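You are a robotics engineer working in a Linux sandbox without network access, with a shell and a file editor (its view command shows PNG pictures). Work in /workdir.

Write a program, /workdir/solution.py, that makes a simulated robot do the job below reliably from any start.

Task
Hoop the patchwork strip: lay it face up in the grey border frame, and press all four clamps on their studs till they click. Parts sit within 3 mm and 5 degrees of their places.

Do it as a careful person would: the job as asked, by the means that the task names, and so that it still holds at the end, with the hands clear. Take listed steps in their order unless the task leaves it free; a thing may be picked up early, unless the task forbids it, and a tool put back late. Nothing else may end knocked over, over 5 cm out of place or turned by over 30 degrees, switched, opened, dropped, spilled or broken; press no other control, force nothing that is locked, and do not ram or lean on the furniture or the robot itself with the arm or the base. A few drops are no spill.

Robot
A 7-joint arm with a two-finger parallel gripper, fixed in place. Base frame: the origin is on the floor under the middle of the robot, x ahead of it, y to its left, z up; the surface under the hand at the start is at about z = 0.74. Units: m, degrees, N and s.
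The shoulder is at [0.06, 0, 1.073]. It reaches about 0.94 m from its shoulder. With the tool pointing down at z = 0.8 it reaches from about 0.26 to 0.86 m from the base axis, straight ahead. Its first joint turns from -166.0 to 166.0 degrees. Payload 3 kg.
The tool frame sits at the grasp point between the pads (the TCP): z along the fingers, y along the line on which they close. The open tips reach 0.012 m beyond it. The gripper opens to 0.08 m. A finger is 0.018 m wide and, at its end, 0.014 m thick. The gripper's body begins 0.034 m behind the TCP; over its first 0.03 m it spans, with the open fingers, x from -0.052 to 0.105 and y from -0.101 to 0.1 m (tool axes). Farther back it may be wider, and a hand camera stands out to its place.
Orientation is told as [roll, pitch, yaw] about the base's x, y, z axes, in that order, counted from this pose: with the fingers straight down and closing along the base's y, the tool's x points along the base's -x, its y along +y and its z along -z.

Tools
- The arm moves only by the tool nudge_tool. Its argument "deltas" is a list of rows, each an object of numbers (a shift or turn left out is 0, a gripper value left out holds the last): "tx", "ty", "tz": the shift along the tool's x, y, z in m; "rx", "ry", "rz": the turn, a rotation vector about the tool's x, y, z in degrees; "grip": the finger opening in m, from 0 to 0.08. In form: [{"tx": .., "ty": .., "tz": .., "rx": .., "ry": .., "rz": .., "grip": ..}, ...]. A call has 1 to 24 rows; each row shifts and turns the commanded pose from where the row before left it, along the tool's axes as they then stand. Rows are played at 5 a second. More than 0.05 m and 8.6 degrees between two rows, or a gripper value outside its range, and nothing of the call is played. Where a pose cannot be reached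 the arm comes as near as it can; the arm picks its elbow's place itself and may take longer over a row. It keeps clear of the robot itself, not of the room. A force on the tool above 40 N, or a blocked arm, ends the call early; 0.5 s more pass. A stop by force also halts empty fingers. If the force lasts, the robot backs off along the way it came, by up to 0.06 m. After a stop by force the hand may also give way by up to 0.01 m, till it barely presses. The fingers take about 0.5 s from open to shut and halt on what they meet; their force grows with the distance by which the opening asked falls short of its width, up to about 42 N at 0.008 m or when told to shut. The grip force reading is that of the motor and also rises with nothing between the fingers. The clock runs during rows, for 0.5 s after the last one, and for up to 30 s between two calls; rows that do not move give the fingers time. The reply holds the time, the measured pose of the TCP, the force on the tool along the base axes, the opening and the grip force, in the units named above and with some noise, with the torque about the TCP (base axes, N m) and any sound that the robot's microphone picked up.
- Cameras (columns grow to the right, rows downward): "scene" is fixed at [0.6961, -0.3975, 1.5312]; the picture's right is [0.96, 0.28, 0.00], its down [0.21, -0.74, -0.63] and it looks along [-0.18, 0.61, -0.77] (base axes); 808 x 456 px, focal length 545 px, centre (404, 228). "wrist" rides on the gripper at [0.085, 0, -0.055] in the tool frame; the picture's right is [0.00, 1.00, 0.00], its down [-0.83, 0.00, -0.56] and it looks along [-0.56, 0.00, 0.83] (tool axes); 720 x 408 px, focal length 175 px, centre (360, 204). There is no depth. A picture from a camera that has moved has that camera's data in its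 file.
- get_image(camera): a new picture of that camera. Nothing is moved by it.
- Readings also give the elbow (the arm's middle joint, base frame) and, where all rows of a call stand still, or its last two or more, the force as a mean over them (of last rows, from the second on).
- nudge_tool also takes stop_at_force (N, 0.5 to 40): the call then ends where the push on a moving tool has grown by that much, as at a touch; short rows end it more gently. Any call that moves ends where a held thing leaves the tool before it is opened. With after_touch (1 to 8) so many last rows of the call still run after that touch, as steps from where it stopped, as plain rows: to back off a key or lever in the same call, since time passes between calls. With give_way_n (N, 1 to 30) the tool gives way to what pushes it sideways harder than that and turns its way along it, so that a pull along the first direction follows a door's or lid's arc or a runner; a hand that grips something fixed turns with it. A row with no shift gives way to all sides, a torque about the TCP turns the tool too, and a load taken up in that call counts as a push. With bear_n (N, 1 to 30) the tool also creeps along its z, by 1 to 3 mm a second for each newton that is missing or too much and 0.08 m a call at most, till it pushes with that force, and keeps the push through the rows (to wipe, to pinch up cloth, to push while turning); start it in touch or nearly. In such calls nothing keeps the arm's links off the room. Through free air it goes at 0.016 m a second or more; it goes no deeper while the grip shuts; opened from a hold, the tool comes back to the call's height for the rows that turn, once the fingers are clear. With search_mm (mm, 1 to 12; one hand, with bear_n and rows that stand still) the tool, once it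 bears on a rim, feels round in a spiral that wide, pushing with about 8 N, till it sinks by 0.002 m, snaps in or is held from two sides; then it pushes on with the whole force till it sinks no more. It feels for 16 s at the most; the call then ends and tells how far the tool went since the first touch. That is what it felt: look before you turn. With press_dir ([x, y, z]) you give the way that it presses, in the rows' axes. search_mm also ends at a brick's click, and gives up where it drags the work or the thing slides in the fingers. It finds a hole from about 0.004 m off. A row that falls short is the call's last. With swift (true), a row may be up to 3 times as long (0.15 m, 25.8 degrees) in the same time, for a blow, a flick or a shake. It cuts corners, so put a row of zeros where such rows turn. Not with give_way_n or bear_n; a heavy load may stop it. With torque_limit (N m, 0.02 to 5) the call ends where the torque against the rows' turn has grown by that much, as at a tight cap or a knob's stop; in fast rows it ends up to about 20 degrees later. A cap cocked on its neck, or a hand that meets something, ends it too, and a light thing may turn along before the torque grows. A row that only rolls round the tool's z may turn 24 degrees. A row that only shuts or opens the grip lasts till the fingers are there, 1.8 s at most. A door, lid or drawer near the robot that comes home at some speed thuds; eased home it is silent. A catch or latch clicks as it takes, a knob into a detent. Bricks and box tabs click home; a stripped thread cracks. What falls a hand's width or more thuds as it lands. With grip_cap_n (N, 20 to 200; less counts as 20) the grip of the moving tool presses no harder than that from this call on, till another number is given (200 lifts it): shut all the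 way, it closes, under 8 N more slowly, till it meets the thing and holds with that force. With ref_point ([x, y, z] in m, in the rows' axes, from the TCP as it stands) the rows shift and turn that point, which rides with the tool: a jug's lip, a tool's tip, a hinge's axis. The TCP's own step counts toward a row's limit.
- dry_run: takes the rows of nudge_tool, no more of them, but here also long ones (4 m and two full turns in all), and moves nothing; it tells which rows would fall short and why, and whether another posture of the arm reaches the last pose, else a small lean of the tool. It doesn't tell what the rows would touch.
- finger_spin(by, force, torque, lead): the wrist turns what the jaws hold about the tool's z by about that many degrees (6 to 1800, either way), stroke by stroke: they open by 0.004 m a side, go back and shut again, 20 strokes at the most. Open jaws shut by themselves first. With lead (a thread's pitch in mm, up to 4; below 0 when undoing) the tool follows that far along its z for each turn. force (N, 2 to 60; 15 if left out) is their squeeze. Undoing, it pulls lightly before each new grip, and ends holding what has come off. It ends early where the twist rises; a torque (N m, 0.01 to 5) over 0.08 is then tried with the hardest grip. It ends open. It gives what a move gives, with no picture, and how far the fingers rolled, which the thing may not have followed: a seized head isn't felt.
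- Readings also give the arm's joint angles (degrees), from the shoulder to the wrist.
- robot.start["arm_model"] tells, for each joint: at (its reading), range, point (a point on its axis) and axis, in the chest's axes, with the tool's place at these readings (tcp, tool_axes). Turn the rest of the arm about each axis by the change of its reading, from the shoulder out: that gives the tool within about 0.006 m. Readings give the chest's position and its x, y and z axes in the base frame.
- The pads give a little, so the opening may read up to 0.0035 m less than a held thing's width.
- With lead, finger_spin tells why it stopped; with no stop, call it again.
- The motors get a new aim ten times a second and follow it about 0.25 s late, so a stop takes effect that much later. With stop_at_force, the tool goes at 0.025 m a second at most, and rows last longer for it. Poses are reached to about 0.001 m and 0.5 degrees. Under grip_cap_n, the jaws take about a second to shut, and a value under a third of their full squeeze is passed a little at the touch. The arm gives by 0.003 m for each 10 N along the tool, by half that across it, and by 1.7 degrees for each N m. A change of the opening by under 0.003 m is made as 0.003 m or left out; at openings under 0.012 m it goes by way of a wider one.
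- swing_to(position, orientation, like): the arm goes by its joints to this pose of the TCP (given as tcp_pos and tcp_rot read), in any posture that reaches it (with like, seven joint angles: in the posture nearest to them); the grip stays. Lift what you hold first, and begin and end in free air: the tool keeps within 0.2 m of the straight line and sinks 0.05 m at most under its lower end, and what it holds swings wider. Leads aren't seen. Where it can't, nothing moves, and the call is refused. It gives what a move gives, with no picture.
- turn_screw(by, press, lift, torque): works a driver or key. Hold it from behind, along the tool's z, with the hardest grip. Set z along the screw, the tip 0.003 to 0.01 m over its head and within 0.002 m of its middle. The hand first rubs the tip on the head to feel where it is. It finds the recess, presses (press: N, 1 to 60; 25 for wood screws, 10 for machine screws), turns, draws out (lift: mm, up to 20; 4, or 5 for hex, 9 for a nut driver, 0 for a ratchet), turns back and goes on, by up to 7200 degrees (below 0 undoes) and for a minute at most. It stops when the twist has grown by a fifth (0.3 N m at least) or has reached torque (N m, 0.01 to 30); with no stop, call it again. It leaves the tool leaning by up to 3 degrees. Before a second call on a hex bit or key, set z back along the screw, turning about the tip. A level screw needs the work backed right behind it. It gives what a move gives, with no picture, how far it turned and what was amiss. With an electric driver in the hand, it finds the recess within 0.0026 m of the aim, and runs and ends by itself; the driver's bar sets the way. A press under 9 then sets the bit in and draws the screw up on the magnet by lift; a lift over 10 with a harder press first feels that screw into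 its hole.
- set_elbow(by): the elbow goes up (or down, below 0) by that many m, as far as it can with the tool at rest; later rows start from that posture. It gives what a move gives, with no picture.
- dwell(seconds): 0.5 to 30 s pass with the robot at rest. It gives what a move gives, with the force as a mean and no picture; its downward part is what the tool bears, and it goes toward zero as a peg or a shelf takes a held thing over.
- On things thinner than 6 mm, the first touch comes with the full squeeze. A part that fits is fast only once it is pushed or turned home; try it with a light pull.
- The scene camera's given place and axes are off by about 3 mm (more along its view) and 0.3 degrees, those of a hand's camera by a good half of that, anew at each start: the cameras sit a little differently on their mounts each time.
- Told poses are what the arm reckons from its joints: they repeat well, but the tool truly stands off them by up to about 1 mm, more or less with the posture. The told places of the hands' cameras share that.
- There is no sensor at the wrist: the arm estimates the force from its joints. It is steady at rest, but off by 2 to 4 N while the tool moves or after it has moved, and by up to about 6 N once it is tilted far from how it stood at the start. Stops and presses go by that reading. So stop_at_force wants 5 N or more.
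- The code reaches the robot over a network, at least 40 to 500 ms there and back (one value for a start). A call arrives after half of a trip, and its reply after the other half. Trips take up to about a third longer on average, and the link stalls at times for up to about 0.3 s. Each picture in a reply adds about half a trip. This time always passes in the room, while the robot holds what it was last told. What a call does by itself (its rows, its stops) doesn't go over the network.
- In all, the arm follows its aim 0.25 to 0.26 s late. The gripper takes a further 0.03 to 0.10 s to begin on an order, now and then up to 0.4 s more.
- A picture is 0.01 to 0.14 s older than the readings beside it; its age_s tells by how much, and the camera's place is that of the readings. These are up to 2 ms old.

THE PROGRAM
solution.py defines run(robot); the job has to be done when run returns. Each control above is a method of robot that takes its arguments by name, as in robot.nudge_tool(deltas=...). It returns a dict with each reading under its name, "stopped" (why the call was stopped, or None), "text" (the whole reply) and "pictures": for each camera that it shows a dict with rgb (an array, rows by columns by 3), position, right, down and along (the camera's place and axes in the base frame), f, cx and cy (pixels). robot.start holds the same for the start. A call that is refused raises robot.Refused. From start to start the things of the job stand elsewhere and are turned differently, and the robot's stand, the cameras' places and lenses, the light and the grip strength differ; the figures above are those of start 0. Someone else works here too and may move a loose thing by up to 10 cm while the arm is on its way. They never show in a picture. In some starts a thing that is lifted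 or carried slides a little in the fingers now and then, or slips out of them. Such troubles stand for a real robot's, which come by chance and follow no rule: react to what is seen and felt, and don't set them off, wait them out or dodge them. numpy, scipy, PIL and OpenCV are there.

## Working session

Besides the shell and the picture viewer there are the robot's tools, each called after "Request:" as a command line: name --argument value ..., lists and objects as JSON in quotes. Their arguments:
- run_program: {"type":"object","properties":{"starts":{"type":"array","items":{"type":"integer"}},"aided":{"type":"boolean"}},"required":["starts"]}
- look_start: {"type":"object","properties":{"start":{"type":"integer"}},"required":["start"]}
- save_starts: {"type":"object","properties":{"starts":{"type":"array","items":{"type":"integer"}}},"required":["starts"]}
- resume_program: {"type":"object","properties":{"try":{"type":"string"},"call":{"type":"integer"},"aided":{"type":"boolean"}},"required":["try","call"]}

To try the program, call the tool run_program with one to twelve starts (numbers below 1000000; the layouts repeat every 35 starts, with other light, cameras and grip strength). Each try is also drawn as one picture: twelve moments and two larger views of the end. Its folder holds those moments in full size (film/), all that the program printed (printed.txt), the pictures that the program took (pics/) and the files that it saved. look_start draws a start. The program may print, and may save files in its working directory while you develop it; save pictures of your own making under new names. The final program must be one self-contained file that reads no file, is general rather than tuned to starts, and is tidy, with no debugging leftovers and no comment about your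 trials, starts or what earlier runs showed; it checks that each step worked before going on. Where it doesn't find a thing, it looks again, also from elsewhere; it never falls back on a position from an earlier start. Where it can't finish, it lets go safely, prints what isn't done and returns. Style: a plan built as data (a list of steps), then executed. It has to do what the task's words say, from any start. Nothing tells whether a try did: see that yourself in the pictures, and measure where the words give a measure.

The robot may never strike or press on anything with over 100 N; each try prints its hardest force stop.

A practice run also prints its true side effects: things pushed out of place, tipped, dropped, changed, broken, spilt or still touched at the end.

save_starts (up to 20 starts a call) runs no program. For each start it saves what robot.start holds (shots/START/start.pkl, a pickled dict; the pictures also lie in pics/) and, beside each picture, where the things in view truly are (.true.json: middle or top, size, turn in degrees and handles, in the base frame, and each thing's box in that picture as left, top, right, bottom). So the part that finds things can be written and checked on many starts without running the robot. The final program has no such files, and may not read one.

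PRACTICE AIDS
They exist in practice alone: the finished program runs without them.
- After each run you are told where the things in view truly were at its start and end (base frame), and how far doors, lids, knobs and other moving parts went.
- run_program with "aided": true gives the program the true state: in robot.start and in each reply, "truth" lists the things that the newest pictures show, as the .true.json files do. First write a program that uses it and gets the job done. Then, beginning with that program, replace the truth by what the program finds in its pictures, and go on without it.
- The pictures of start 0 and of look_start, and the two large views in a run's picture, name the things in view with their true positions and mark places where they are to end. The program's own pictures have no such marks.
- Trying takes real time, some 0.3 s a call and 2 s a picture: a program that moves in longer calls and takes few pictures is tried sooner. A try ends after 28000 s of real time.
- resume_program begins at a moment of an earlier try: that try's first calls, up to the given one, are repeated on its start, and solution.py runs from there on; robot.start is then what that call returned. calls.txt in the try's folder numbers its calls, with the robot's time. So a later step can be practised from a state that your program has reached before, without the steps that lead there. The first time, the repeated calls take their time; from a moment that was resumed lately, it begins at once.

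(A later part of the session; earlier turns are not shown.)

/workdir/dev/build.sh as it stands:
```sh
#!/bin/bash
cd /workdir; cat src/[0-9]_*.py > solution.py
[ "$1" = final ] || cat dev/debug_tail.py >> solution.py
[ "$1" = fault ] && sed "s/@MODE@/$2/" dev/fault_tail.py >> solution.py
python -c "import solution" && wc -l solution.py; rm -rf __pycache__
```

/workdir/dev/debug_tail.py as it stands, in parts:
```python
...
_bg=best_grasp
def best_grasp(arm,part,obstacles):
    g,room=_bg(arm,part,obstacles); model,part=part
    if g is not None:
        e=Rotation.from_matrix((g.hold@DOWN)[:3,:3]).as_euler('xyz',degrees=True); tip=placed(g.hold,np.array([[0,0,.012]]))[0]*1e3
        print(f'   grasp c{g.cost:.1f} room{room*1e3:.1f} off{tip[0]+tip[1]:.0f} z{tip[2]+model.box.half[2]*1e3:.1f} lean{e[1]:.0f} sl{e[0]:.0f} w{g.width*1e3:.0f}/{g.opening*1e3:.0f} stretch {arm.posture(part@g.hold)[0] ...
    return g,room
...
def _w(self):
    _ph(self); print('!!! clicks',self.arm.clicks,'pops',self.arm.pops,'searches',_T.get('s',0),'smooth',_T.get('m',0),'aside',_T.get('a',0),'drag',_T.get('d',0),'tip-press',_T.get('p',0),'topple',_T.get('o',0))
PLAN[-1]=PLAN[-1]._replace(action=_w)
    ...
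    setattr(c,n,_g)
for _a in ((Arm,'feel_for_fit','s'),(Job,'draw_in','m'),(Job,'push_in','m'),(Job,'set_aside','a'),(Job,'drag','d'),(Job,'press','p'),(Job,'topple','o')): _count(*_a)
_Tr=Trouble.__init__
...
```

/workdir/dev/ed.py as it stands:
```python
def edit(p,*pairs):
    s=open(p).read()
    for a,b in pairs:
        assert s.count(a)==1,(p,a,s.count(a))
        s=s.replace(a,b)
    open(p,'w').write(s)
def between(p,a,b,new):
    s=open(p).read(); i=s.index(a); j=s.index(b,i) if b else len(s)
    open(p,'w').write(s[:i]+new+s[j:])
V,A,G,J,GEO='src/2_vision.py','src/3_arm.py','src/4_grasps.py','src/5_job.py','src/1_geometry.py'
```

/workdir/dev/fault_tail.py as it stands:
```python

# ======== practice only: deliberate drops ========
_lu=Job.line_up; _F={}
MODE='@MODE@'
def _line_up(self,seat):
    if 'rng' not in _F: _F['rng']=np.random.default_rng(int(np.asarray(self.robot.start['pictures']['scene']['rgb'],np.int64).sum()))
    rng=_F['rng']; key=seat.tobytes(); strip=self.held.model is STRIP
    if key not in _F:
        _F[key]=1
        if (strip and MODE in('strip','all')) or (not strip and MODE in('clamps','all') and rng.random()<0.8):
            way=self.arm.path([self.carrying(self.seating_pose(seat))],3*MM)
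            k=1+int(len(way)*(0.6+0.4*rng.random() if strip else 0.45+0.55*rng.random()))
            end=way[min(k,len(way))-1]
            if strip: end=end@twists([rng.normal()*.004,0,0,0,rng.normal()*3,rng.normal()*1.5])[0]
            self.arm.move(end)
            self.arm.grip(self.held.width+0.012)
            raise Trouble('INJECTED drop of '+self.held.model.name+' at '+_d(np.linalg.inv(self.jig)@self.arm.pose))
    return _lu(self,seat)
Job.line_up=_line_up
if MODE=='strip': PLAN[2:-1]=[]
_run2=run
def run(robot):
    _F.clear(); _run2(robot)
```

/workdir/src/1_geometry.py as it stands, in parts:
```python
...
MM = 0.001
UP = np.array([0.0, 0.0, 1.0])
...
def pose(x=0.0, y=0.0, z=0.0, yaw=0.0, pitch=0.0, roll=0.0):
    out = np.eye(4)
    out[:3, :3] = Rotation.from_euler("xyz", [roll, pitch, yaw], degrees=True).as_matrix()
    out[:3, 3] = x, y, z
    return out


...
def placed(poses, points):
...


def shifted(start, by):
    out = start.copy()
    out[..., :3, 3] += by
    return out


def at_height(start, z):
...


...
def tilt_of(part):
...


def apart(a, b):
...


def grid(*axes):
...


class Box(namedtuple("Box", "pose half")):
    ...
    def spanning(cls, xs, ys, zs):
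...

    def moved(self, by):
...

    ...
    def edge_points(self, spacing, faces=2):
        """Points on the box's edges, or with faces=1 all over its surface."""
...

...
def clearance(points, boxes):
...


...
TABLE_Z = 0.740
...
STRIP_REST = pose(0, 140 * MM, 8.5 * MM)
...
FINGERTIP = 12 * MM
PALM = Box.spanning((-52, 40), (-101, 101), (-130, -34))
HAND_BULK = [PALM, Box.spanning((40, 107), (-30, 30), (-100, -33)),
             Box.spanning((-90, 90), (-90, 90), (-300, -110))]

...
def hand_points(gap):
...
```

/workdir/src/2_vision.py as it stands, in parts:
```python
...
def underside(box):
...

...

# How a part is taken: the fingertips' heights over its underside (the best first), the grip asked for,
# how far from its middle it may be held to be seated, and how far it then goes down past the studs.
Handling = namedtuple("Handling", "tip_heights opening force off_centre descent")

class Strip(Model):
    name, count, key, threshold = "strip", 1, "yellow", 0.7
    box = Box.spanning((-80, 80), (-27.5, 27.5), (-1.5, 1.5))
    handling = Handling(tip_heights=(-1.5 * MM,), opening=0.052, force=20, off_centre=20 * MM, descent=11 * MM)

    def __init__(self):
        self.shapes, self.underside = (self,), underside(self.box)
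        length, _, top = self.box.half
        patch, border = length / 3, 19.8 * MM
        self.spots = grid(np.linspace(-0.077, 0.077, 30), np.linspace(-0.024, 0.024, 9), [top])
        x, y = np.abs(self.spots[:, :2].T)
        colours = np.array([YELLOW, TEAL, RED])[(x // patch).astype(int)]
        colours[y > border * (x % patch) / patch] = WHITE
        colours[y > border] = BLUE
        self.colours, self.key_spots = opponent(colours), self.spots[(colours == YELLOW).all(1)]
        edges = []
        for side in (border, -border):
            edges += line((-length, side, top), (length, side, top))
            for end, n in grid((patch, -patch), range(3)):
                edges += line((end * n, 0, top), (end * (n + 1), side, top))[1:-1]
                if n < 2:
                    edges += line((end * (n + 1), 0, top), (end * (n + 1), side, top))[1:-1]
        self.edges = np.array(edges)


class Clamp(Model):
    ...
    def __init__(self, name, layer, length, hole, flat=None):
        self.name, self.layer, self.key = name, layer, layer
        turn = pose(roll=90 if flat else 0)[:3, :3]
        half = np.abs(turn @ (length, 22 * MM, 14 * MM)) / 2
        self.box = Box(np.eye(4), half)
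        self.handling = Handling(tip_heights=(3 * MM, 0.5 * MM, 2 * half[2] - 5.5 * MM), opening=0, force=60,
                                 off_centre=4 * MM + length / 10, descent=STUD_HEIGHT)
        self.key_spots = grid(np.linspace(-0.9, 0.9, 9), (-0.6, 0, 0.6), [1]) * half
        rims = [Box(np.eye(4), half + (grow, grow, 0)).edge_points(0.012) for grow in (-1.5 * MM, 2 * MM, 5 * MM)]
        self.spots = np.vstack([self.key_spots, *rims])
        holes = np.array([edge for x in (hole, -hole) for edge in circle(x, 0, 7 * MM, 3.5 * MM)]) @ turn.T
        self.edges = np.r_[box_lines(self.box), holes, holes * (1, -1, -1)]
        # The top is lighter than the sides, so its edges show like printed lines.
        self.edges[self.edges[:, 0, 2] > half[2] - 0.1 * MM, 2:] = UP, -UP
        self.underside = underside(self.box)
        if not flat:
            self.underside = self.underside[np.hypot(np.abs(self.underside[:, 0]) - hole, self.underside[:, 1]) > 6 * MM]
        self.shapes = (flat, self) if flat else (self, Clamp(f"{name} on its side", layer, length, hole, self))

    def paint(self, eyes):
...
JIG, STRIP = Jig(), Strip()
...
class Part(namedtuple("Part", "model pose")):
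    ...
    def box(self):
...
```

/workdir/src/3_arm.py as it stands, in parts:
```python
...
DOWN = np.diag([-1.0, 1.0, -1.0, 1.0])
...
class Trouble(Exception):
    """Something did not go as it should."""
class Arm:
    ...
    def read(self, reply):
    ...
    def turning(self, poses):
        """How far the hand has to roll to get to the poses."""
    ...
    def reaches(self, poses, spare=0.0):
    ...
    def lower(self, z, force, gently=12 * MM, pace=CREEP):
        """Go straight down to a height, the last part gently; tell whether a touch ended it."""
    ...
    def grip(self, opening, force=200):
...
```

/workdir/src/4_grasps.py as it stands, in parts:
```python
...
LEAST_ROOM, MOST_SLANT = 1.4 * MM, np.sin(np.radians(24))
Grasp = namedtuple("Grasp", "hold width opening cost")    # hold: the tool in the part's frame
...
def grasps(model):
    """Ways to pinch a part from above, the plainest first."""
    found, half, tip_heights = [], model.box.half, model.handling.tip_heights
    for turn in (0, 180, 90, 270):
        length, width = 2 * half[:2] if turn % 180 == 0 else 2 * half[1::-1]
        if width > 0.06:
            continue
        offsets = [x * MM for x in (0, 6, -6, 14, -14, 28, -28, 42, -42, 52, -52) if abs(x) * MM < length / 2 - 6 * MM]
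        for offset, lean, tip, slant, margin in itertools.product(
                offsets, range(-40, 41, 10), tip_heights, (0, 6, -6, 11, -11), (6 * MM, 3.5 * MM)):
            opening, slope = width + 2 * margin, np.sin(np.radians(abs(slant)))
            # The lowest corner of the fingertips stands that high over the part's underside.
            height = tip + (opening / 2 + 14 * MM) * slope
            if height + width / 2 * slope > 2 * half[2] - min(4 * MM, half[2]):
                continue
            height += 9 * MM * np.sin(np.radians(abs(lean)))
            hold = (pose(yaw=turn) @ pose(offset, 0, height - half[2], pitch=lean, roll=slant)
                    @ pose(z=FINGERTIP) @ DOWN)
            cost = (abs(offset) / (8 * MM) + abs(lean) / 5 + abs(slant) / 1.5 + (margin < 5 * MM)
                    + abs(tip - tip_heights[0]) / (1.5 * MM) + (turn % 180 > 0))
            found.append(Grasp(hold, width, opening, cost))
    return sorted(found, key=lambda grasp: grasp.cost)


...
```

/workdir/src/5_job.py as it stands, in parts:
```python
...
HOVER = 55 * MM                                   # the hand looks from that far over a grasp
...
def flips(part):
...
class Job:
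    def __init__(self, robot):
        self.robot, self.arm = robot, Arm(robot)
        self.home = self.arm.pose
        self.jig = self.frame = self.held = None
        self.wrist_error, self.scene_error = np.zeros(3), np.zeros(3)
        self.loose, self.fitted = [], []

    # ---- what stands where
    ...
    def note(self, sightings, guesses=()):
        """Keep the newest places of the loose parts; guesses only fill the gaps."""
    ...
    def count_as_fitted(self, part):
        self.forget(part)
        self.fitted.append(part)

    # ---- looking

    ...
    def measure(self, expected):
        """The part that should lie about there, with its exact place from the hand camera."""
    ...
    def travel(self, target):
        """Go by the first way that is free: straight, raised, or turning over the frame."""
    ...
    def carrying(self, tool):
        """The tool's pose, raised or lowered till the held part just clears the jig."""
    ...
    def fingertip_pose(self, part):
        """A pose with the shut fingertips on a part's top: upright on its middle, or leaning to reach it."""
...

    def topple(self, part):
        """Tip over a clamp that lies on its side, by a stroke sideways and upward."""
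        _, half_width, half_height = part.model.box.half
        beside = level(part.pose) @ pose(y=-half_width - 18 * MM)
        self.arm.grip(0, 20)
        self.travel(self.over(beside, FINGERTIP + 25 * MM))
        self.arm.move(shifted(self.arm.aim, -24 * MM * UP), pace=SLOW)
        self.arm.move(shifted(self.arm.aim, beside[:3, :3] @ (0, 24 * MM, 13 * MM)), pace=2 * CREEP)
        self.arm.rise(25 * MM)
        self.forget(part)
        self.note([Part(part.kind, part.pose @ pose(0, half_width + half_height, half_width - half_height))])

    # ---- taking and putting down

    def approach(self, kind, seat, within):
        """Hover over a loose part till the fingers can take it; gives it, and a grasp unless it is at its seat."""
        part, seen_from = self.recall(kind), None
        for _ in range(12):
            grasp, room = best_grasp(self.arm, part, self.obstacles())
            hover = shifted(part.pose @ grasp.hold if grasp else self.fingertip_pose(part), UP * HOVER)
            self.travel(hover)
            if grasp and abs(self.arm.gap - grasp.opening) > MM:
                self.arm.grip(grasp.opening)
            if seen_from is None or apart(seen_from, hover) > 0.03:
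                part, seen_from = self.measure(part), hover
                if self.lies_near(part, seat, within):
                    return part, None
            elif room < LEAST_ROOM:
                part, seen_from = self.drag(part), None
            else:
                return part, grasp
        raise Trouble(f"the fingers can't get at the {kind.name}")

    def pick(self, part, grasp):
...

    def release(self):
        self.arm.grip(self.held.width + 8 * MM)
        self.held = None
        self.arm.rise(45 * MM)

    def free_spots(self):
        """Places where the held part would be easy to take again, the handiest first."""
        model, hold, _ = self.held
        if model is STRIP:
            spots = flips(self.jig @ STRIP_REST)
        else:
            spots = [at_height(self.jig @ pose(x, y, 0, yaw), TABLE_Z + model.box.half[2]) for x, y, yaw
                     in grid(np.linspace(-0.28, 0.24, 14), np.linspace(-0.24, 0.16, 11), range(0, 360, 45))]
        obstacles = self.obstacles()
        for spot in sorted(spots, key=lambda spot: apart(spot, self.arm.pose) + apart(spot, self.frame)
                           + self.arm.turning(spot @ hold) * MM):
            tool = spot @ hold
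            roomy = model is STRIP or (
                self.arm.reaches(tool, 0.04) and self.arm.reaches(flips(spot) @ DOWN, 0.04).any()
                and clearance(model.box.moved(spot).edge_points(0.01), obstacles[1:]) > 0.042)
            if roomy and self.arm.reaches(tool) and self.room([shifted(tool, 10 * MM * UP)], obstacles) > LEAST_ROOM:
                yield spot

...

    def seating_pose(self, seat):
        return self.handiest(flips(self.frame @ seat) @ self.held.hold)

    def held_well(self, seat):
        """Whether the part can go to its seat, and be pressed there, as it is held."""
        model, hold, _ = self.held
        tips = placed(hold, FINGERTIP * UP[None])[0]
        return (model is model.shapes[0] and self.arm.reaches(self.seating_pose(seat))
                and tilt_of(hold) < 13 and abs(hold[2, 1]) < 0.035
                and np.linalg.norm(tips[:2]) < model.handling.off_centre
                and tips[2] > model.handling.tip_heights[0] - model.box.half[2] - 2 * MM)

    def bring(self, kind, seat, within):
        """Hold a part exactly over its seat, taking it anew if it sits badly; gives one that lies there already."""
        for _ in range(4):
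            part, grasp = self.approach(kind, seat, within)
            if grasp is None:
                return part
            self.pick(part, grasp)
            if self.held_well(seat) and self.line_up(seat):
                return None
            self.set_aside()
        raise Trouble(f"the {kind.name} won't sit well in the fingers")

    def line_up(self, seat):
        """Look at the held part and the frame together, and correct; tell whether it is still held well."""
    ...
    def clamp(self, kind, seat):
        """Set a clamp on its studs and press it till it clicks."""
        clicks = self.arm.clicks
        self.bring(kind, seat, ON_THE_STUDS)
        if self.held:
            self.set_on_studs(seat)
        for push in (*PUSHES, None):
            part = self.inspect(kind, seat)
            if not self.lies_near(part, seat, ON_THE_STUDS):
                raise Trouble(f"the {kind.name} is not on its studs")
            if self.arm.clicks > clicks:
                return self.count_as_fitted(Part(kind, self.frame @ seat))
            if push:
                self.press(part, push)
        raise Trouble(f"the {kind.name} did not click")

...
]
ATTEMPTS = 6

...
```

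```bash
cd /workdir && mkdir -p old/src_020 && cp src/*.py old/src_020/ && cat > /tmp/e1.py <<'E'
exec(open('dev/ed.py').read())
edit(GEO,('''HAND_BULK = [PALM, Box.spanning((40, 107), (-30, 30), (-100, -33)),
             Box.spanning((-90, 90), (-90, 90), (-300, -110))]''',
'''HAND_BULK = [PALM, Box.spanning((40, 72), (-30, 30), (-100, -33)), Box.spanning((72, 107), (-30, 30), (-100, -50)),
             Box.spanning((-90, 90), (-90, 90), (-300, -110))]'''))
edit(V,('''# How a part is taken: the fingertips' heights over its underside (the best first), the grip asked for,
# how far from its middle it may be held to be seated, and how far it then goes down past the studs.
Handling = namedtuple("Handling", "tip_heights opening force off_centre descent")''',
'''# How a part is taken: the fingertips' heights over its underside (the best first), the hand's most lean, the grip
# asked for, how far from its middle it may be held to be seated, and how far it then goes down past the studs.
Handling = namedtuple("Handling", "tip_heights lean opening force off_centre descent")'''),
('''Handling(tip_heights=(-1.5 * MM,), opening=0.052, force=20, off_centre=20 * MM, descent=11 * MM)''',
'''Handling(tip_heights=(-1.5 * MM,), lean=20, opening=0.052, force=20, off_centre=20 * MM,
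                        descent=11 * MM)'''),
('''2 * half[2] - 5.5 * MM), opening=0, force=60,
''','''2 * half[2] - 5.5 * MM), lean=40, opening=0, force=60,
'''),
('''        if not flat:
            self.underside = self.underside[np.hypot(np.abs(self.underside[:, 0]) - hole, self.underside[:, 1]) > 6 * MM]
''','''        if not flat:
            x, y = self.underside[:, :2].T
            self.underside = self.underside[np.hypot(np.abs(x) - hole, y) > 6 * MM]
'''))
edit(G,('''    found, half, tip_heights = [], model.box.half, model.handling.tip_heights
''','''    found, half, tip_heights = [], model.box.half, model.handling.tip_heights
    leans = range(-model.handling.lean, model.handling.lean + 1, 10)
'''),('offsets, range(-40, 41, 10), tip_heights','offsets, leans, tip_heights'),
('''def best_grasp(''','''def end_grasp(model):
    """The leaning pinch at one end with which the hand can tip a clamp from lying to standing, and back."""
    half = model.box.half
    hold = pose(half[0] - 11 * MM, 0, 10 * MM - half[2], pitch=48) @ pose(z=FINGERTIP) @ DOWN
    return Grasp(hold, 2 * half[1], 2 * half[1] + 12 * MM, 0)


def best_grasp('''))
between(J,'    def topple(self, part):','    # ---- taking and putting down','')
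edit(J,('''            hover = shifted(part.pose @ grasp.hold if grasp else self.fingertip_pose(part), UP * HOVER)
            self.travel(hover)
            if grasp and abs(self.arm.gap - grasp.opening) > MM:
                self.arm.grip(grasp.opening)
            if seen_from is None or apart(seen_from, hover) > 0.03:
                part, seen_from = self.measure(part), hover
''','''            hover = self.hover(part, grasp)
            if seen_from is None or apart(seen_from, hover) > 0.03:
                part, seen_from = self.measure(part), hover
'''),
('''    def approach(self, kind, seat, within):''','''    def hover(self, part, grasp):
        tool = shifted(part.pose @ grasp.hold if grasp else self.fingertip_pose(part), UP * HOVER)
        self.travel(tool)
        if grasp and abs(self.arm.gap - grasp.opening) > MM:
            self.arm.grip(grasp.opening)
        return tool

    def approach(self, kind, seat, within):'''),
('''    def release(self):''','''    def take(self, part, grasp):
        self.hover(part, grasp)
        self.pick(part, grasp)

    def release(self):'''))
between(J,'    def free_spots(self):','    def seating_pose(','''    def put_down(self, at):
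        tool = at @ self.held.hold
        self.travel(self.carrying(tool))
        self.arm.lower(tool[2, 3] - 3 * MM, 6)
        self.release()

    def free_spot(self, holds):
        """The handiest place where the held part is easy to take again, and the hand has room at all the holds."""
        model, obstacles = self.held.model, self.obstacles()
        if model is STRIP:
            spots = flips(self.jig @ STRIP_REST)
        else:
            spots = [at_height(self.jig @ pose(x, y, 0, yaw), TABLE_Z + model.box.half[2]) for x, y, yaw
                     in grid(np.linspace(-0.28, 0.24, 14), np.linspace(-0.24, 0.16, 11), range(0, 360, 45))]
        for spot in sorted(spots, key=lambda spot: apart(spot, self.arm.pose) + apart(spot, self.frame)
                           + self.arm.turning(spot @ holds[0]) * MM):
            tools = spot @ np.array(holds)
            roomy = model is STRIP or (
                self.arm.reaches(tools, 0.04).all() and self.arm.reaches(flips(spot) @ DOWN, 0.04).any()
                and clearance(model.box.moved(spot).edge_points(0.01), obstacles[1:]) > 0.042)
            if (roomy and self.arm.reaches(tools).all()
                    and clearance(placed(shifted(tools, 10 * MM * UP), hand_points(0.034)), obstacles) > LEAST_ROOM):
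                return spot
        raise Trouble(f"there is no free spot for the {model.name}")

    def set_aside(self, *later_holds):
        """Put the held part down on a free spot; gives it there."""
        part = Part(self.held.model, self.free_spot([self.held.hold, *later_holds]))
        self.put_down(part.pose)
        self.note([part])
        return part

    def turn_over(self):
        """Put the held clamp down with another face up: stand it on end, and lay it flat from another side."""
        model = self.held.model
        kind = model.shapes[0]
        first, second = end_grasp(model), end_grasp(kind)
        standing = pose(z=model.box.half[0] - model.box.half[2], pitch=-90)
        turned = standing @ pose(roll=180 if model is kind else 90)
        part = self.set_aside(first.hold, standing @ first.hold, turned @ second.hold)
        self.take(part, first)
        self.put_down(part.pose @ standing)
        self.take(Part(kind, part.pose @ turned), second)
        self.set_aside()

''')
edit(J,('''        return (model is model.shapes[0] and self.arm.reaches(self.seating_pose(seat))
                and tilt_of(hold) < 13''','''        return (self.arm.reaches(self.seating_pose(seat)) and tilt_of(hold) < 13'''),
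('''            if self.held_well(seat) and self.line_up(seat):
                return None
            self.set_aside()
''','''            if part.model is not kind:
                self.turn_over()
            elif self.held_well(seat) and self.line_up(seat):
                return None
            else:
                self.set_aside()
'''),
('''        """Set a clamp on its studs and press it till it clicks."""
        clicks = self.arm.clicks
''','''        """Set a clamp on its studs and press it till it clicks."""
'''),
('if self.arm.clicks > clicks:\n                return self.count_as_fitted(Part','if self.arm.clicks > self.clicks_counted:\n                return self.count_as_fitted(Part'),
('''        raise Trouble(f"the {kind.name} did not click")''','''        # Both faces of a clamp look alike, but only one of them takes the studs.
        grasp, room = best_grasp(self.arm, part, self.obstacles(but=part))
        if room > LEAST_ROOM:
            self.take(part, grasp)
            self.turn_over()
        raise Trouble(f"the {kind.name} did not click")'''),
('''        self.fitted.append(part)
''','''        self.fitted.append(part)
        self.clicks_counted = self.arm.clicks
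'''),
('''        self.loose, self.fitted = [], []
''','''        self.loose, self.fitted, self.clicks_counted = [], [], 0
'''),('ATTEMPTS = 6','ATTEMPTS = 8'))
edit('dev/debug_tail.py',("(Job,'topple','o')","(Job,'turn_over','o')"),("'topple',_T","'turned',_T"))
E
python /tmp/e1.py && sed -n '/def held_well/,/def bring/p' src/5_job.py && dev/build.sh && cat dev/truth.py
```

```text
    def held_well(self, seat):
        """Whether the part can go to its seat, and be pressed there, as it is held."""
        model, hold, _ = self.held
        tips = placed(hold, FINGERTIP * UP[None])[0]
        return (self.arm.reaches(self.seating_pose(seat)) and tilt_of(hold) < 13 and abs(hold[2, 1]) < 0.035
                and np.linalg.norm(tips[:2]) < model.handling.off_centre
                and tips[2] > model.handling.tip_heights[0] - model.box.half[2] - 2 * MM)

    def bring(self, kind, seat, within):
1413 solution.py
import pickle,json,numpy as np
def load(s):
    d=pickle.load(open(f'/workdir/shots/{s}/start.pkl','rb'))
    th={}
    for c in ('scene','wrist'):
        for t in json.load(open(f'/workdir/shots/{s}/pics/000_{c}.true.json'))['things']:
            th[(t['name'],tuple(t['centre']))]=t
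    out={'strip':[],'long':[],'short':[]}
    def P(c,yaw):
        T=np.eye(4);a=np.radians(yaw);T[:2,:2]=[[np.cos(a),-np.sin(a)],[np.sin(a),np.cos(a)]];T[:3,3]=c;return T
    for t in th.values():
        if 'strip' in t['name']: out['strip'].append(P(t['centre'][:2]+[0.7665],t['yaw']))
        if 'long frame' in t['name']: out['long'].append(P(t['centre'],t['yaw']))
        if 'short frame' in t['name']: out['short'].append(P(t['centre'],t['yaw']+90))
    J=out['strip'][0].copy(); J[:3,3]-=0.14*J[:3,1]; J[2,3]=0.758; out['jig']=J
    return d,out
```

```bash
cd /workdir && cat >> dev/fault_tail.py <<'E'
if MODE=='flip':
    def _line_up2(self,seat):
        key=seat.tobytes()
        if self.held.model is STRIP or key in _F: return _lu(self,seat)
        if 'rng' not in _F: _F['rng']=np.random.default_rng(int(np.asarray(self.robot.start['pictures']['scene']['rgb'],np.int64).sum()))
        _F[key]=1; model=self.held.model; roll=_F['rng'].choice([180,90,-90]); new=model if roll==180 else model.shapes[1]
        first,second=end_grasp(model),end_grasp(new)
        standing=pose(z=model.box.half[0]-model.box.half[2],pitch=-90); turned=standing@pose(roll=roll)
        part=self.set_aside(first.hold,standing@first.hold,turned@second.hold)
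        self.take(part,first); self.put_down(part.pose@standing); self.take(Part(new,part.pose@turned),second); self.set_aside()
        raise Trouble(f'INJECTED roll {roll} of {model.name}')
    Job.line_up=_line_up2
E
dev/build.sh fault flip
```

```text
1448 solution.py
```

Request:
run_program --starts '[36,38,40]'

```text
start 36: the program ran to its end; ended at 1081 s after 439 calls; force stops 3, the hardest at 82 N; side effects: none; picture: runs/022_start36/film.png
truly, at the start (base frame, m): patchwork strip middle [0.753, 0.287, 0.766], turned -90.0 degrees; long frame clamp middle [0.828, 0.287, 0.747], turned 82.0 degrees; long frame clamp middle [0.68, 0.088, 0.747], turned -107.0 degrees; short frame clamp middle [0.388, 0.324, 0.747], turned 147.0 degrees; short frame clamp middle [0.767, 0.071, 0.747], turned 42.0 degrees
truly, at the end (base frame, m): patchwork strip middle [0.614, 0.287, 0.756], turned -90.0 degrees; long frame clamp middle [0.58, 0.287, 0.765], turned -90.0 degrees; long frame clamp middle [0.648, 0.287, 0.765], turned -90.0 degrees; short frame clamp middle [0.613, 0.374, 0.765], turned 89.0 degrees; short frame clamp middle [0.614, 0.201, 0.765], turned 91.0 degrees; border frame middle [0.614, 0.287, 0.758], turned -90.0 degrees; number ring middle [0.632, -0.043, 0.76], turned -90.0 degrees; thumb nut middle [0.58, -0.043, 0.762], turned -90.0 degrees; tension spring middle [0.684, -0.043, 0.766], turned -90.0 degrees; parts board middle [0.658, -0.043, 0.752], turned 0.0 degrees; spring cup middle [0.736, -0.043, 0.76], turned -90.0 degrees; tensioner block middle [0.648, -0.183, 0.788], turned -90.0 degrees
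!!!!! 136.0 INJECTED roll 180 of long clamp
!!!!! 312.6 the long clamp did not click
!!!!! 454.2 INJECTED roll 90 of long clamp
!!!!! 630.3 the fingers met something on the way to the short clamp
!!!!! 764.8 INJECTED roll 90 of short clamp
!!!!! 1022.1 the short clamp did not click
!!! clicks 4 pops 0 searches 4 smooth 0 aside 15 drag 0 tip-press 6 turned 4
The strip is hooped.

start 38: the program ran to its end; ended at 1005 s after 432 calls; force stops 2, the hardest at 48 N; side effects: none; picture: runs/022_start38/film.png
truly, at the start (base frame, m): patchwork strip middle [0.753, 0.087, 0.766], turned -90.0 degrees; long frame clamp middle [0.784, 0.306, 0.747], turned 167.0 degrees; long frame clamp middle [0.584, -0.108, 0.747], turned 69.0 degrees; short frame clamp middle [0.603, 0.225, 0.747], turned 93.0 degrees; short frame clamp middle [0.695, -0.099, 0.747], turned 70.0 degrees; border frame middle [0.613, 0.087, 0.758], turned -90.0 degrees
truly, at the end (base frame, m): patchwork strip middle [0.613, 0.088, 0.756], turned -90.0 degrees; long frame clamp middle [0.784, 0.306, 0.747], turned 167.0 degrees; long frame clamp middle [0.453, 0.286, 0.8], turned 135.0 degrees; short frame clamp middle [0.603, 0.225, 0.747], turned 94.0 degrees; short frame clamp middle [0.695, -0.099, 0.747], turned 70.0 degrees; border frame middle [0.613, 0.088, 0.758], turned -90.0 degrees
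!!!!! 155.0 INJECTED roll 90 of long clamp
!!!!! 405.5 the fingers did not close on the long clamp
!!!!! 501.7 the fingers met something on the way to the long clamp
!!!!! 518.8 the fingers met something on the way to the long clamp
!!!!! 535.5 the fingers met something on the way to the long clamp
!!!!! 552.6 the fingers met something on the way to the long clamp
!!!!! 569.8 the fingers met something on the way to the long clamp
!!!!! 588.4 the fingers met something on the way to the long clamp
!!!!! 606.5 the fingers met something on the way to the long clamp
!!!!! 629.6 the fingers met something on the way to the long clamp
!!!!! 646.6 the fingers met something on the way to the long clamp
!!!!! 664.9 the fingers met something on the way to the long clamp
!!!!! 694.8 the fingers met something on the way to the long clamp
!!!!! 712.2 the fingers met something on the way to the long clamp
!!!!! 729.4 the fingers met something on the way to the long clamp
!!!!! 748.3 the fingers met something on the way to the long clamp
!!!!! 765.7 the fingers met something on the way to the short clamp
!!!!! 780.5 the fingers met something on the way to the short clamp
!!!!! 793.9 the fingers met something on the way to the short clamp
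!!!!! 807.6 the fingers met something on the way to the short clamp
!!!!! 821.1 the fingers met something on the way to the short clamp
!!!!! 833.4 the fingers met something on the way to the short clamp
!!!!! 847.1 the fingers met something on the way to the short clamp
!!!!! 862.3 the fingers met something on the way to the short clamp
!!!!! 877.6 the fingers met something on the way to the short clamp
!!!!! 893.0 the fingers met something on the way to the short clamp
!!!!! 912.8 the fingers met something on the way to the short clamp on its side
!!!!! 931.5 the fingers met something on the way to the short clamp
!!!!! 949.3 the fingers met something on the way to the short clamp
!!!!! 968.4 the fingers met something on the way to the short clamp
!!!!! 984.4 the fingers met something on the way to the short clamp
!!!!! 999.5 the fingers met something on the way to the short clamp
!!! clicks 0 pops 0 searches 0 smooth 1 aside 5 drag 0 tip-press 3 turned 2
Not done: press on the far long clamp; press on the near long clamp; press on the left short clamp; press on the right short clamp

start 40: the program ran to its end; ended at 810 s after 463 calls; force stops 2, the hardest at 46 N; side effects: none; picture: runs/022_start40/film.png
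truly, at the start (base frame, m): patchwork strip middle [0.753, 0.087, 0.766], turned -90.0 degrees; long frame clamp middle [0.715, -0.12, 0.747], turned 148.0 degrees; long frame clamp middle [0.497, 0.03, 0.747], turned 100.0 degrees; short frame clamp middle [0.835, 0.071, 0.747], turned 95.0 degrees; short frame clamp middle [0.812, 0.288, 0.747], turned -175.0 degrees; thumb nut middle [0.58, -0.243, 0.762], turned -90.0 degrees; number ring middle [0.632, -0.243, 0.76], turned -90.0 degrees; parts board middle [0.658, -0.243, 0.752], turned 0.0 degrees; tensioner block middle [0.648, -0.383, 0.788], turned -90.0 degrees; tension spring middle [0.684, -0.243, 0.766], turned -90.0 degrees
truly, at the end (base frame, m): patchwork strip middle [0.614, 0.087, 0.756], turned -90.0 degrees; long frame clamp middle [0.648, 0.088, 0.765], turned 90.0 degrees; long frame clamp middle [0.561, 0.101, 0.765], turned 92.0 degrees; short frame clamp middle [0.835, 0.071, 0.747], turned 95.0 degrees; short frame clamp middle [0.812, 0.288, 0.747], turned -175.0 degrees; border frame middle [0.614, 0.088, 0.758], turned -90.0 degrees; tension spring middle [0.684, -0.243, 0.766], turned -90.0 degrees; number ring middle [0.632, -0.243, 0.76], turned -90.0 degrees; parts board middle [0.658, -0.243, 0.752], turned 0.0 degrees; thumb nut middle [0.58, -0.243, 0.762], turned -90.0 degrees; spring cup middle [0.736, -0.243, 0.76], turned -90.0 degrees
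!!!!! 131.5 the fingers met something on the way to the long clamp on its side
!!!!! 250.7 the fingers met something on the way to the long clamp on its side
!!!!! 405.8 the fingers did not close on the long clamp
!!!!! 498.4 the long clamp is not on its studs
!!!!! 530.0 the fingers met something on the way to the long clamp
!!!!! 540.9 the fingers met something on the way to the long clamp
!!!!! 576.0 the long clamp is not on its studs
!!!!! 619.7 the long clamp is not on its studs
!!!!! 632.9 the fingers met something on the way to the long clamp
!!!!! 642.0 the fingers met something on the way to the short clamp
!!!!! 653.2 the fingers met something on the way to the short clamp
!!!!! 663.6 the fingers met something on the way to the short clamp
!!!!! 674.1 the fingers met something on the way to the short clamp
!!!!! 684.7 the fingers met something on the way to the short clamp
!!!!! 694.7 the fingers met something on the way to the short clamp
!!!!! 707.9 the fingers met something on the way to the short clamp
!!!!! 720.9 the fingers met something on the way to the short clamp
!!!!! 732.3 the fingers met something on the way to the short clamp
!!!!! 744.0 the fingers met something on the way to the short clamp
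!!!!! 754.2 the fingers met something on the way to the short clamp
!!!!! 763.3 the fingers met something on the way to the short clamp
!!!!! 773.5 the fingers met something on the way to the short clamp
!!!!! 783.7 the fingers met something on the way to the short clamp
!!!!! 795.5 the fingers met something on the way to the short clamp
!!!!! 805.6 the fingers met something on the way to the short clamp
!!! clicks 1 pops 0 searches 1 smooth 2 aside 3 drag 0 tip-press 3 turned 1
Not done: press on the near long clamp; press on the left short clamp; press on the right short clamp
```

```bash
cd /workdir && f=runs/022_start38/log.txt; awk '$1>345 && $1<520 {p=1} /^52[0-9]\./{exit} p' $f | grep -v 'search [ls]' | grep -v judged | cut -c1-220 | head -90
```

```text
348.3 set_aside/put_down/lower/follow n17 [6] [0.4539, 0.2865, 0.7552] [-0.1, 0.3, 134.8] e[0.1, -0.9, 3.7]/0.2 F[1.0, 0.4, 0.9] g0.021/46.0 TOUCH14
349.9 set_aside/put_down/release/grip n2 [200] [0.4539, 0.2865, 0.7552] [-0.1, 0.4, 134.8] e[0.1, -0.9, 0.0]/0.2 F[1.1, 0.3, 0.8] g0.03/0.0 
352.3 release/rise/move/follow n7  [0.4534, 0.2872, 0.8002] [-0.1, 0.4, 134.8] e[-0.4, -0.2, 0.0]/0.2 F[2.2, -0.3, -0.8] g0.03/0.0 
357.8 hover/travel/move/follow n22  [0.4864, 0.2531, 0.8106] [1.3, 39.1, -11.2] e[-0.3, -0.8, -0.1]/0.1 F[1.3, 2.0, -0.1] g0.03/0.0 
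360.1 hover/travel/move/follow n7  [0.4942, 0.2456, 0.8133] [0.1, 48.2, -45.1] e[0.0, -0.6, 0.3]/0.2 F[0.5, -0.3, -0.7] g0.03/0.0 
361.8 turn_over/take/hover/grip n2 [200] [0.4941, 0.2456, 0.8132] [0.1, 48.1, -45.1] e[-0.1, -0.6, 0.2]/0.2 F[0.3, -0.3, -0.8] g0.034/0.1 
367.1 take/pick/lower/follow n22 [8] [0.4938, 0.2457, 0.7583] [0.1, 48.2, -45.1] e[-0.4, -0.5, 0.3]/0.2 F[1.2, -0.6, -0.5] g0.034/0.1 
368.7 turn_over/take/pick/grip n2 [60] [0.4938, 0.2456, 0.7584] [0.1, 48.1, -45.1] e[-0.4, -0.6, 0.4]/0.2 F[1.2, -0.2, -0.3] g0.021/46.4 
370.9 pick/rise/move/follow n6  [0.4939, 0.2458, 0.7965] [0.1, 48.1, -45.1] e[-0.3, -0.4, -0.1]/0.2 F[0.9, -0.6, -0.7] g0.021/45.9 
   pic25 turn_over/take/pick/measure_held long clamp (452.8,287.5,784.9) y-45.6 t0.6 sup 0.97 moved [-0.4, 0.2, -0.2, -0.1, 0.6, -0.4]
376.4 put_down/travel/move/follow n18  [0.4444, 0.2958, 0.8967] [-0.6, -42.5, -44.7] e[-0.6, -0.4, 0.3]/0.1 F[1.5, -0.1, 0.2] g0.021/45.8 
380.4 turn_over/put_down/lower/follow n17 [6] [0.4447, 0.2954, 0.8574] [-0.6, -42.5, -44.7] e[-0.3, -0.8, 2.0]/0.1 F[2.3, -0.1, 1.3] g0.021/45.4 TOUCH15
382.0 turn_over/put_down/release/grip n2 [200] [0.4447, 0.2953, 0.8574] [-0.6, -42.4, -44.7] e[-0.3, -0.9, 0.0]/0.1 F[2.4, 0.0, 1.0] g0.03/0.0 
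384.4 release/rise/move/follow n7  [0.4443, 0.2951, 0.902] [-0.6, -42.4, -44.7] e[-0.7, -1.1, -0.4]/0.1 F[1.7, -0.3, 0.1] g0.03/0.0 
386.0 release/rise/move/follow n3  [0.4451, 0.2956, 0.9021] [-0.6, -42.5, -44.7] e[0.1, -0.6, -0.3]/0.1 F[2.0, -0.6, 0.2] g0.03/0.0 
391.6 hover/travel/move/follow n22  [0.6121, 0.0863, 0.9285] [-0.4, -42.3, 44.8] e[-0.3, -0.3, 0.6]/0.3 F[0.9, -1.9, -1.4] g0.03/0.1 
393.5 hover/travel/move/follow n24  [0.6108, 0.087, 0.9271] [-0.8, -42.3, 63.9] e[149.6, -192.6, 14.2]/71.3 F[0.9, -1.4, -1.4] g0.03/0.0 
394.8 hover/travel/move/follow n11  [0.6039, 0.0954, 0.9253] [-1.6, -42.5, 66.6] e[142.7, -184.2, 12.4]/69.2 F[0.5, -0.8, -0.4] g0.03/0.2 
396.4 turn_over/take/hover/grip n2 [200] [0.6038, 0.0956, 0.9253] [-1.6, -42.5, 66.6] e[0.1, -1.0, 0.1]/0.6 F[0.5, -0.6, -0.3] g0.034/0.1 
402.2 take/pick/lower/follow n24 [8] [0.6047, 0.0957, 0.8585] [-1.6, -42.5, 66.6] e[1.0, -0.9, 0.6]/0.6 F[1.4, -1.2, 0.4] g0.034/0.1 
403.9 turn_over/take/pick/grip n2 [60] [0.6047, 0.0957, 0.8586] [-1.6, -42.5, 66.6] e[1.0, -0.9, 0.7]/0.6 F[1.5, -1.2, 0.4] g0.0/35.4 
405.5 turn_over/take/pick/grip n2 [200] [0.6047, 0.0957, 0.8586] [-1.6, -42.5, 66.6] e[1.0, -0.9, 0.7]/0.6 F[1.4, -1.3, 0.4] g0.034/0.0 
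!!!!! 405.5 the fingers did not close on the long clamp
press on the far long clamp: the fingers did not close on the long clamp
   grasp c0.0 room6.0 off0 z3.0 lean0 sl0 w22/34 stretch 0.708
407.0 hover/travel/move/follow n18  [0.6143, 0.1098, 0.8545] [-2.8, -40.0, 73.3] e[-170.8, -198.0, 44.5]/101.3 F[0.9, -1.5, -0.7] g0.034/0.0 
408.2 hover/travel/move/follow n17  [0.6145, 0.1123, 0.854] [-3.3, -39.7, 74.1] e[-170.6, -195.5, 44.0]/100.7 F[1.4, -1.8, -1.6] g0.034/0.1 
417.8 views_from/travel/move/follow n15  [0.6131, 0.1123, 0.8539] [-3.7, -39.3, 75.4] e[43.0, 9.0, -17.6]/83.4 F[1.8, -1.4, -1.3] g0.034/0.0 
418.9 views_from/travel/move/follow n15  [0.611, 0.1129, 0.8531] [-4.4, -38.7, 76.7] e[40.9, 9.6, -18.4]/82.2 F[2.2, -1.1, -2.4] g0.034/0.1 
431.0 views_from/travel/move/follow n20  [0.5864, 0.1073, 0.862] [-2.9, -17.1, 31.2] e[16.3, 4.0, -9.5]/36.0 F[1.3, 0.6, 1.0] g0.034/0.1 
432.2 views_from/travel/move/follow n9  [0.5855, 0.1068, 0.8618] [-2.9, -16.5, 30.2] e[15.4, 3.5, -9.7]/34.9 F[1.8, -0.3, -0.2] g0.034/0.0 
   MEASURED long clamp on its side (-167.2,165.3,8.9) y-55.7 t21.6
   grasp c2.8 room5.3 off6 z4.6 lean-10 sl0 w14/26 stretch 0.711
444.3 hover/travel/move/follow n8  [0.5872, 0.1077, 0.86] [-2.9, -16.5, 30.3] e[-186.9, -140.8, 30.7]/28.6 F[0.6, -0.9, 0.5] g0.034/0.1 
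445.5 hover/travel/move/follow n8  [0.5887, 0.1102, 0.8589] [-3.0, -17.0, 30.8] e[-185.4, -138.3, 29.6]/29.1 F[2.0, 0.0, 0.1] g0.034/0.1 
447.0 bring/approach/hover/grip n2 [200] [0.5888, 0.1103, 0.8586] [-2.9, -17.1, 30.8] e[0.0, -0.9, 0.3]/0.7 F[1.2, -0.2, -0.8] g0.026/0.0 
   MEASURED long clamp on its side (-182.5,75.9,11.4) y136.7 t21.9
   grasp c0.0 room5.6 off0 z3.0 lean0 sl0 w14/26 stretch 0.685
459.4 hover/travel/move/follow n9  [0.5891, 0.1116, 0.8578] [-2.9, -17.0, 30.8] e[-101.5, -157.8, 29.7]/41.8 F[0.7, -0.4, -0.8] g0.026/0.1 
460.5 hover/travel/move/follow n9  [0.5894, 0.1131, 0.8566] [-2.9, -17.0, 30.8] e[-101.2, -156.3, 28.5]/41.8 F[0.5, -1.1, 0.0] g0.026/0.0 
472.4 views_from/travel/move/follow n14  [0.5833, 0.1117, 0.8567] [-2.9, -15.2, 40.4] e[36.2, 7.6, -17.2]/67.4 F[0.8, -0.1, 0.1] g0.026/0.0 
473.8 views_from/travel/move/follow n12  [0.5785, 0.1105, 0.8571] [-3.0, -14.2, 47.1] e[31.4, 6.4, -16.8]/60.7 F[2.2, 0.6, -1.0] g0.026/0.0 
   MEASURED long clamp (-210.3,174.5,-7.6) y87.6 t4.3
   grasp c1.8 room6.0 off-14 z3.0 lean0 sl0 w22/34 stretch 0.707
485.6 hover/travel/move/follow n11  [0.5807, 0.114, 0.8553] [-3.6, -14.6, 46.2] e[-193.9, -182.5, 40.8]/52.0 F[-0.3, -1.2, -0.5] g0.026/0.1 
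486.7 hover/travel/move/follow n11  [0.5826, 0.1158, 0.8537] [-3.6, -14.5, 45.7] e[-192.0, -180.7, 39.2]/51.5 F[0.6, 0.8, 0.1] g0.026/0.1 
488.3 bring/approach/hover/grip n2 [200] [0.5826, 0.1159, 0.8539] [-3.6, -14.6, 45.7] e[-0.7, -0.6, 0.9]/0.8 F[0.7, 0.8, 0.2] g0.034/0.0 
   MEASURED long clamp (-217.3,164.1,-9.7) y73.6 t1.7
   grasp c0.0 room6.0 off0 z3.0 lean0 sl0 w22/34 stretch 0.695
495.7 hover/travel/move/follow n12  [0.5874, 0.1219, 0.8514] [-3.6, -14.6, 43.7] e[-190.0, -181.2, 40.1]/61.3 F[1.0, -0.1, -0.8] g0.034/0.1 
496.9 hover/travel/move/follow n12  [0.5894, 0.124, 0.8498] [-3.8, -15.0, 42.7] e[-188.0, -179.1, 38.5]/60.3 F[1.3, -1.2, 0.2] g0.034/0.0 
501.7 bring/pick/lower/follow n22 [8] [0.5899, 0.1253, 0.7738] [-3.6, -15.0, 42.7] e[-0.4, 0.8, 10.7]/0.8 F[1.3, -0.1, 2.4] g0.034/0.2 TOUCH19
!!!!! 501.7 the fingers met something on the way to the long clamp
press on the far long clamp: the fingers met something on the way to the long clamp
504.1 recover/rise/move/follow n7  [0.59, 0.1244, 0.8133] [-3.8, -15.0, 42.8] e[-0.3, -0.1, -0.5]/0.7 F[2.4, -0.6, 0.6] g0.034/0.1 
   grasp c0.0 room6.0 off0 z3.0 lean0 sl0 w22/34 stretch 0.695
505.3 hover/travel/move/follow n12  [0.6032, 0.1372, 0.8128] [-3.5, -14.3, 38.3] e[-174.2, -165.9, 1.5]/56.0 F[2.0, 0.4, -0.3] g0.034/0.0 
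506.5 hover/travel/move/follow n11  [0.604, 0.1392, 0.8113] [-3.5, -14.6, 37.6] e[-173.4, -163.9, 0.0]/55.3 F[1.0, -0.5, -0.2] g0.034/0.1 
   MEASURED long clamp (-195.8,172.4,-0.0) y-76.8 t19.2
   grasp c1.8 room5.1 off14 z3.0 lean0 sl0 w22/34 stretch 0.710
513.2 hover/travel/move/follow n9  [0.6054, 0.1409, 0.8112] [-3.6, -14.6, 37.6] e[-168.7, -135.5, -11.5]/39.1 F[1.4, -0.8, 0.3] g0.034/0.0 
514.4 hover/travel/move/follow n9  [0.606, 0.1414, 0.8101] [-3.7, -15.1, 37.1] e[-168.1, -135.0, -12.6]/39.1 F[0.4, -1.1, 0.2] g0.034/0.1 
518.8 bring/pick/lower/follow n19 [8] [0.6067, 0.1422, 0.7739] [-3.2, -15.1, 37.1] e[-0.0, 0.2, 6.2]/0.6 F[1.2, -0.1, 2.0] g0.034/0.0 TOUCH17
!!!!! 518.8 the fingers met something on the way to the long clamp
press on the far long clamp: the fingers met something on the way to the long clamp
```

```bash
cd /workdir && grep -B3 -A2 -E "stopped in row [0-9]+: (a |the f|force)" runs/022_start36/log.txt | grep -v 'search [ls]' | cut -c1-260 | head -30; grep -B12 "^!!!!! 630" runs/022_start36/log.txt | cut -c1-220
```

```text
207.1 clamp/press/touch/grip n2 [20] [0.6488, 0.2861, 0.8296] [-0.1, 0.2, 90.4] e[-0.2, -0.0, -0.4]/0.4 F[-0.4, 0.0, 0.3] g0.0/1.8 
208.7 touch/travel/move/follow n3  [0.6477, 0.2855, 0.8034] [-0.1, 0.2, 90.4] e[-0.1, -0.3, -0.1]/0.4 F[1.6, -1.5, 0.4] g0.0/1.7 
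211.6 press/touch/lower/follow n16 [5] [0.6478, 0.2853, 0.7848] [-0.1, 0.2, 90.4] e[-0.0, -0.5, 9.3]/0.4 F[2.1, -0.2, 1.5] g0.0/1.7 TOUCH10
213.9 press/press/lower/follow n10 [39] [0.6484, 0.2857, 0.7849] [-0.1, 0.1, 90.4] e[0.6, -0.1, 30.1]/0.4 F[-2.1, -2.3, 6.1] g0.0/0.0 stopped in row 7: the force on the tool passed its limit at 46 N (the readings are from after the stop); the commanded pose is
215.8 press/rise/move/follow n5  [0.648, 0.2859, 0.8099] [-0.2, 0.0, 90.4] e[0.2, 0.1, -0.0]/0.4 F[0.5, -0.5, 1.1] g0.0/0.0 
217.3 inspect/travel/move/follow n3  [0.6489, 0.2854, 0.8296] [-0.2, 0.0, 90.4] e[-0.0, -0.7, -0.3]/0.4 F[1.7, -0.3, 0.5] g0.0/0.0 
--
   INSPECT short clamp [-0.55, 1.1, -1.29, -1.7, -0.17, 0.09]
906.9 clamp/press/touch/grip n2 [20] [0.6148, 0.1975, 0.8288] [0.0, 0.0, -178.5] e[-0.0, 0.2, -0.7]/0.1 F[1.4, 0.1, 0.8] g0.0/18.8 
908.4 touch/travel/move/follow n3  [0.6144, 0.2013, 0.8019] [0.0, 0.0, -178.6] e[0.9, 0.0, -0.2]/0.2 F[1.4, -1.4, 1.5] g0.0/19.2 
911.0 press/touch/lower/follow n16 [5] [0.6124, 0.2027, 0.7843] [-0.1, -0.3, -178.5] e[-1.3, 1.4, 10.2]/0.3 F[2.5, 0.0, 1.0] g0.0/0.0 stopped in row 9: the force on the tool passed its limit at 82 N (the readings are from after the stop); the commanded pose is
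913.5 press/press/lower/follow n14 [36] [0.6146, 0.2042, 0.7842] [0.1, 0.0, -178.4] e[0.9, 2.9, 29.9]/0.1 F[-1.9, -0.5, 5.9] g0.0/0.1 TOUCH8
915.4 press/rise/move/follow n5  [0.6148, 0.2041, 0.8084] [0.1, 0.1, -178.5] e[1.1, 2.8, -0.8]/0.2 F[1.2, -1.1, 0.5] g0.0/0.1 
--
920.4 clamp/press/touch/grip n2 [20] [0.615, 0.1975, 0.8285] [0.0, 0.1, -178.4] e[0.5, 0.2, -0.7]/0.1 F[0.7, -0.4, -0.1] g0.0/0.1 
921.9 touch/travel/move/follow n3  [0.6146, 0.2006, 0.8016] [0.1, 0.1, -179.3] e[0.2, 0.3, -0.3]/0.2 F[1.6, -1.0, 0.3] g0.0/0.1 
924.5 press/touch/lower/follow n16 [5] [0.6143, 0.2006, 0.7842] [0.1, 0.1, -179.3] e[-0.1, 0.3, 10.3]/0.2 F[1.5, 0.3, 1.0] g0.0/0.0 TOUCH9
926.7 press/press/lower/follow n10 [39] [0.6151, 0.2011, 0.7842] [0.1, 0.0, -179.3] e[0.7, 0.8, 30.0]/0.1 F[0.4, -2.7, 4.9] g0.0/0.0 stopped in row 6: the force on the tool passed its limit at 46 N (the readings are from after the stop); the commanded pose is 
928.5 press/rise/move/follow n5  [0.6151, 0.2008, 0.8087] [0.1, 0.1, -179.3] e[0.7, 0.5, -0.5]/0.2 F[0.6, 0.2, 1.0] g0.0/0.1 
930.1 inspect/travel/move/follow n3  [0.6147, 0.1985, 0.8296] [0.1, 0.1, -178.8] e[0.2, 0.7, -0.1]/0.1 F[0.9, -1.3, 0.2] g0.0/0.1 
600.4 bring/pick/lower/follow n22 [8] [0.3884, 0.3232, 0.7538] [-0.3, 0.0, 56.3] e[-0.1, 0.1, -1.0]/0.4 F[1.2, -1.2, 1.8] g0.0342/0.1 
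601.9 clamp/bring/pick/grip n2 [60] [0.3884, 0.3231, 0.7538] [-0.3, 0.0, 56.3] e[-0.1, 0.0, -1.0]/0.4 F[1.2, -1.2, 1.7] g0.0213/35.8 
603.9 pick/rise/move/follow n6  [0.3883, 0.3233, 0.7911] [-0.3, 0.0, 56.3] e[-0.2, 0.2, -0.9]/0.4 F[2.1, 0.3, -0.7] g0.0213/34.6 
   pic39 clamp/bring/pick/measure_held short clamp (388.7,323.6,783.5) y-123.5 t0.4 sup 1.00 moved [-0.5, 0.2, -0.6, -0.0, 0.2, 0.2]
606.4 put_down/travel/move/follow n4  [0.413, 0.3253, 0.7921] [-0.1, 0.2, 44.8] e[-0.4, -0.3, -0.5]/0.1 F[0.4, -0.7, 1.4] g0.0213/35.3 
610.7 set_aside/put_down/lower/follow n17 [6] [0.4142, 0.3257, 0.7541] [-0.2, 0.1, 44.8] e[0.8, 0.1, 2.5]/0.2 F[1.4, -0.6, 5.1] g0.0213/34.8 
612.6 set_aside/put_down/release/grip n2 [200] [0.4143, 0.3257, 0.7541] [-0.1, 0.2, 44.8] e[0.9, 0.1, 2.5]/0.1 F[0.7, -0.6, 0.8] g0.0304/0.1 
614.9 release/rise/move/follow n7  [0.4136, 0.3257, 0.7969] [-0.1, 0.2, 44.8] e[0.2, 0.1, 0.3]/0.1 F[2.7, -0.6, -1.2] g0.0304/0.0 
620.3 hover/travel/move/follow n22  [0.4035, 0.3163, 0.8083] [0.9, 35.5, 177.1] e[-0.4, 0.4, -0.3]/0.4 F[0.1, -2.1, 0.4] g0.0304/0.0 
623.8 hover/travel/move/follow n10  [0.4008, 0.3125, 0.813] [0.7, 48.0, -134.8] e[0.3, 0.1, -0.0]/0.5 F[-0.5, -2.7, 0.0] g0.0304/0.1 
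625.1 bring/take/hover/grip n2 [200] [0.4008, 0.3127, 0.813] [0.6, 48.0, -134.8] e[0.3, 0.3, -0.0]/0.4 F[-0.6, -2.6, 0.0] g0.0342/0.1 
630.3 take/pick/lower/follow n22 [8] [0.4026, 0.3148, 0.7672] [0.3, 47.5, -135.0] e[2.1, 2.4, 9.2]/0.5 F[-0.3, -2.3, 0.3] g0.0342/0.0 
!!!!! 630.3 the fingers met something on the way to the short clamp
```

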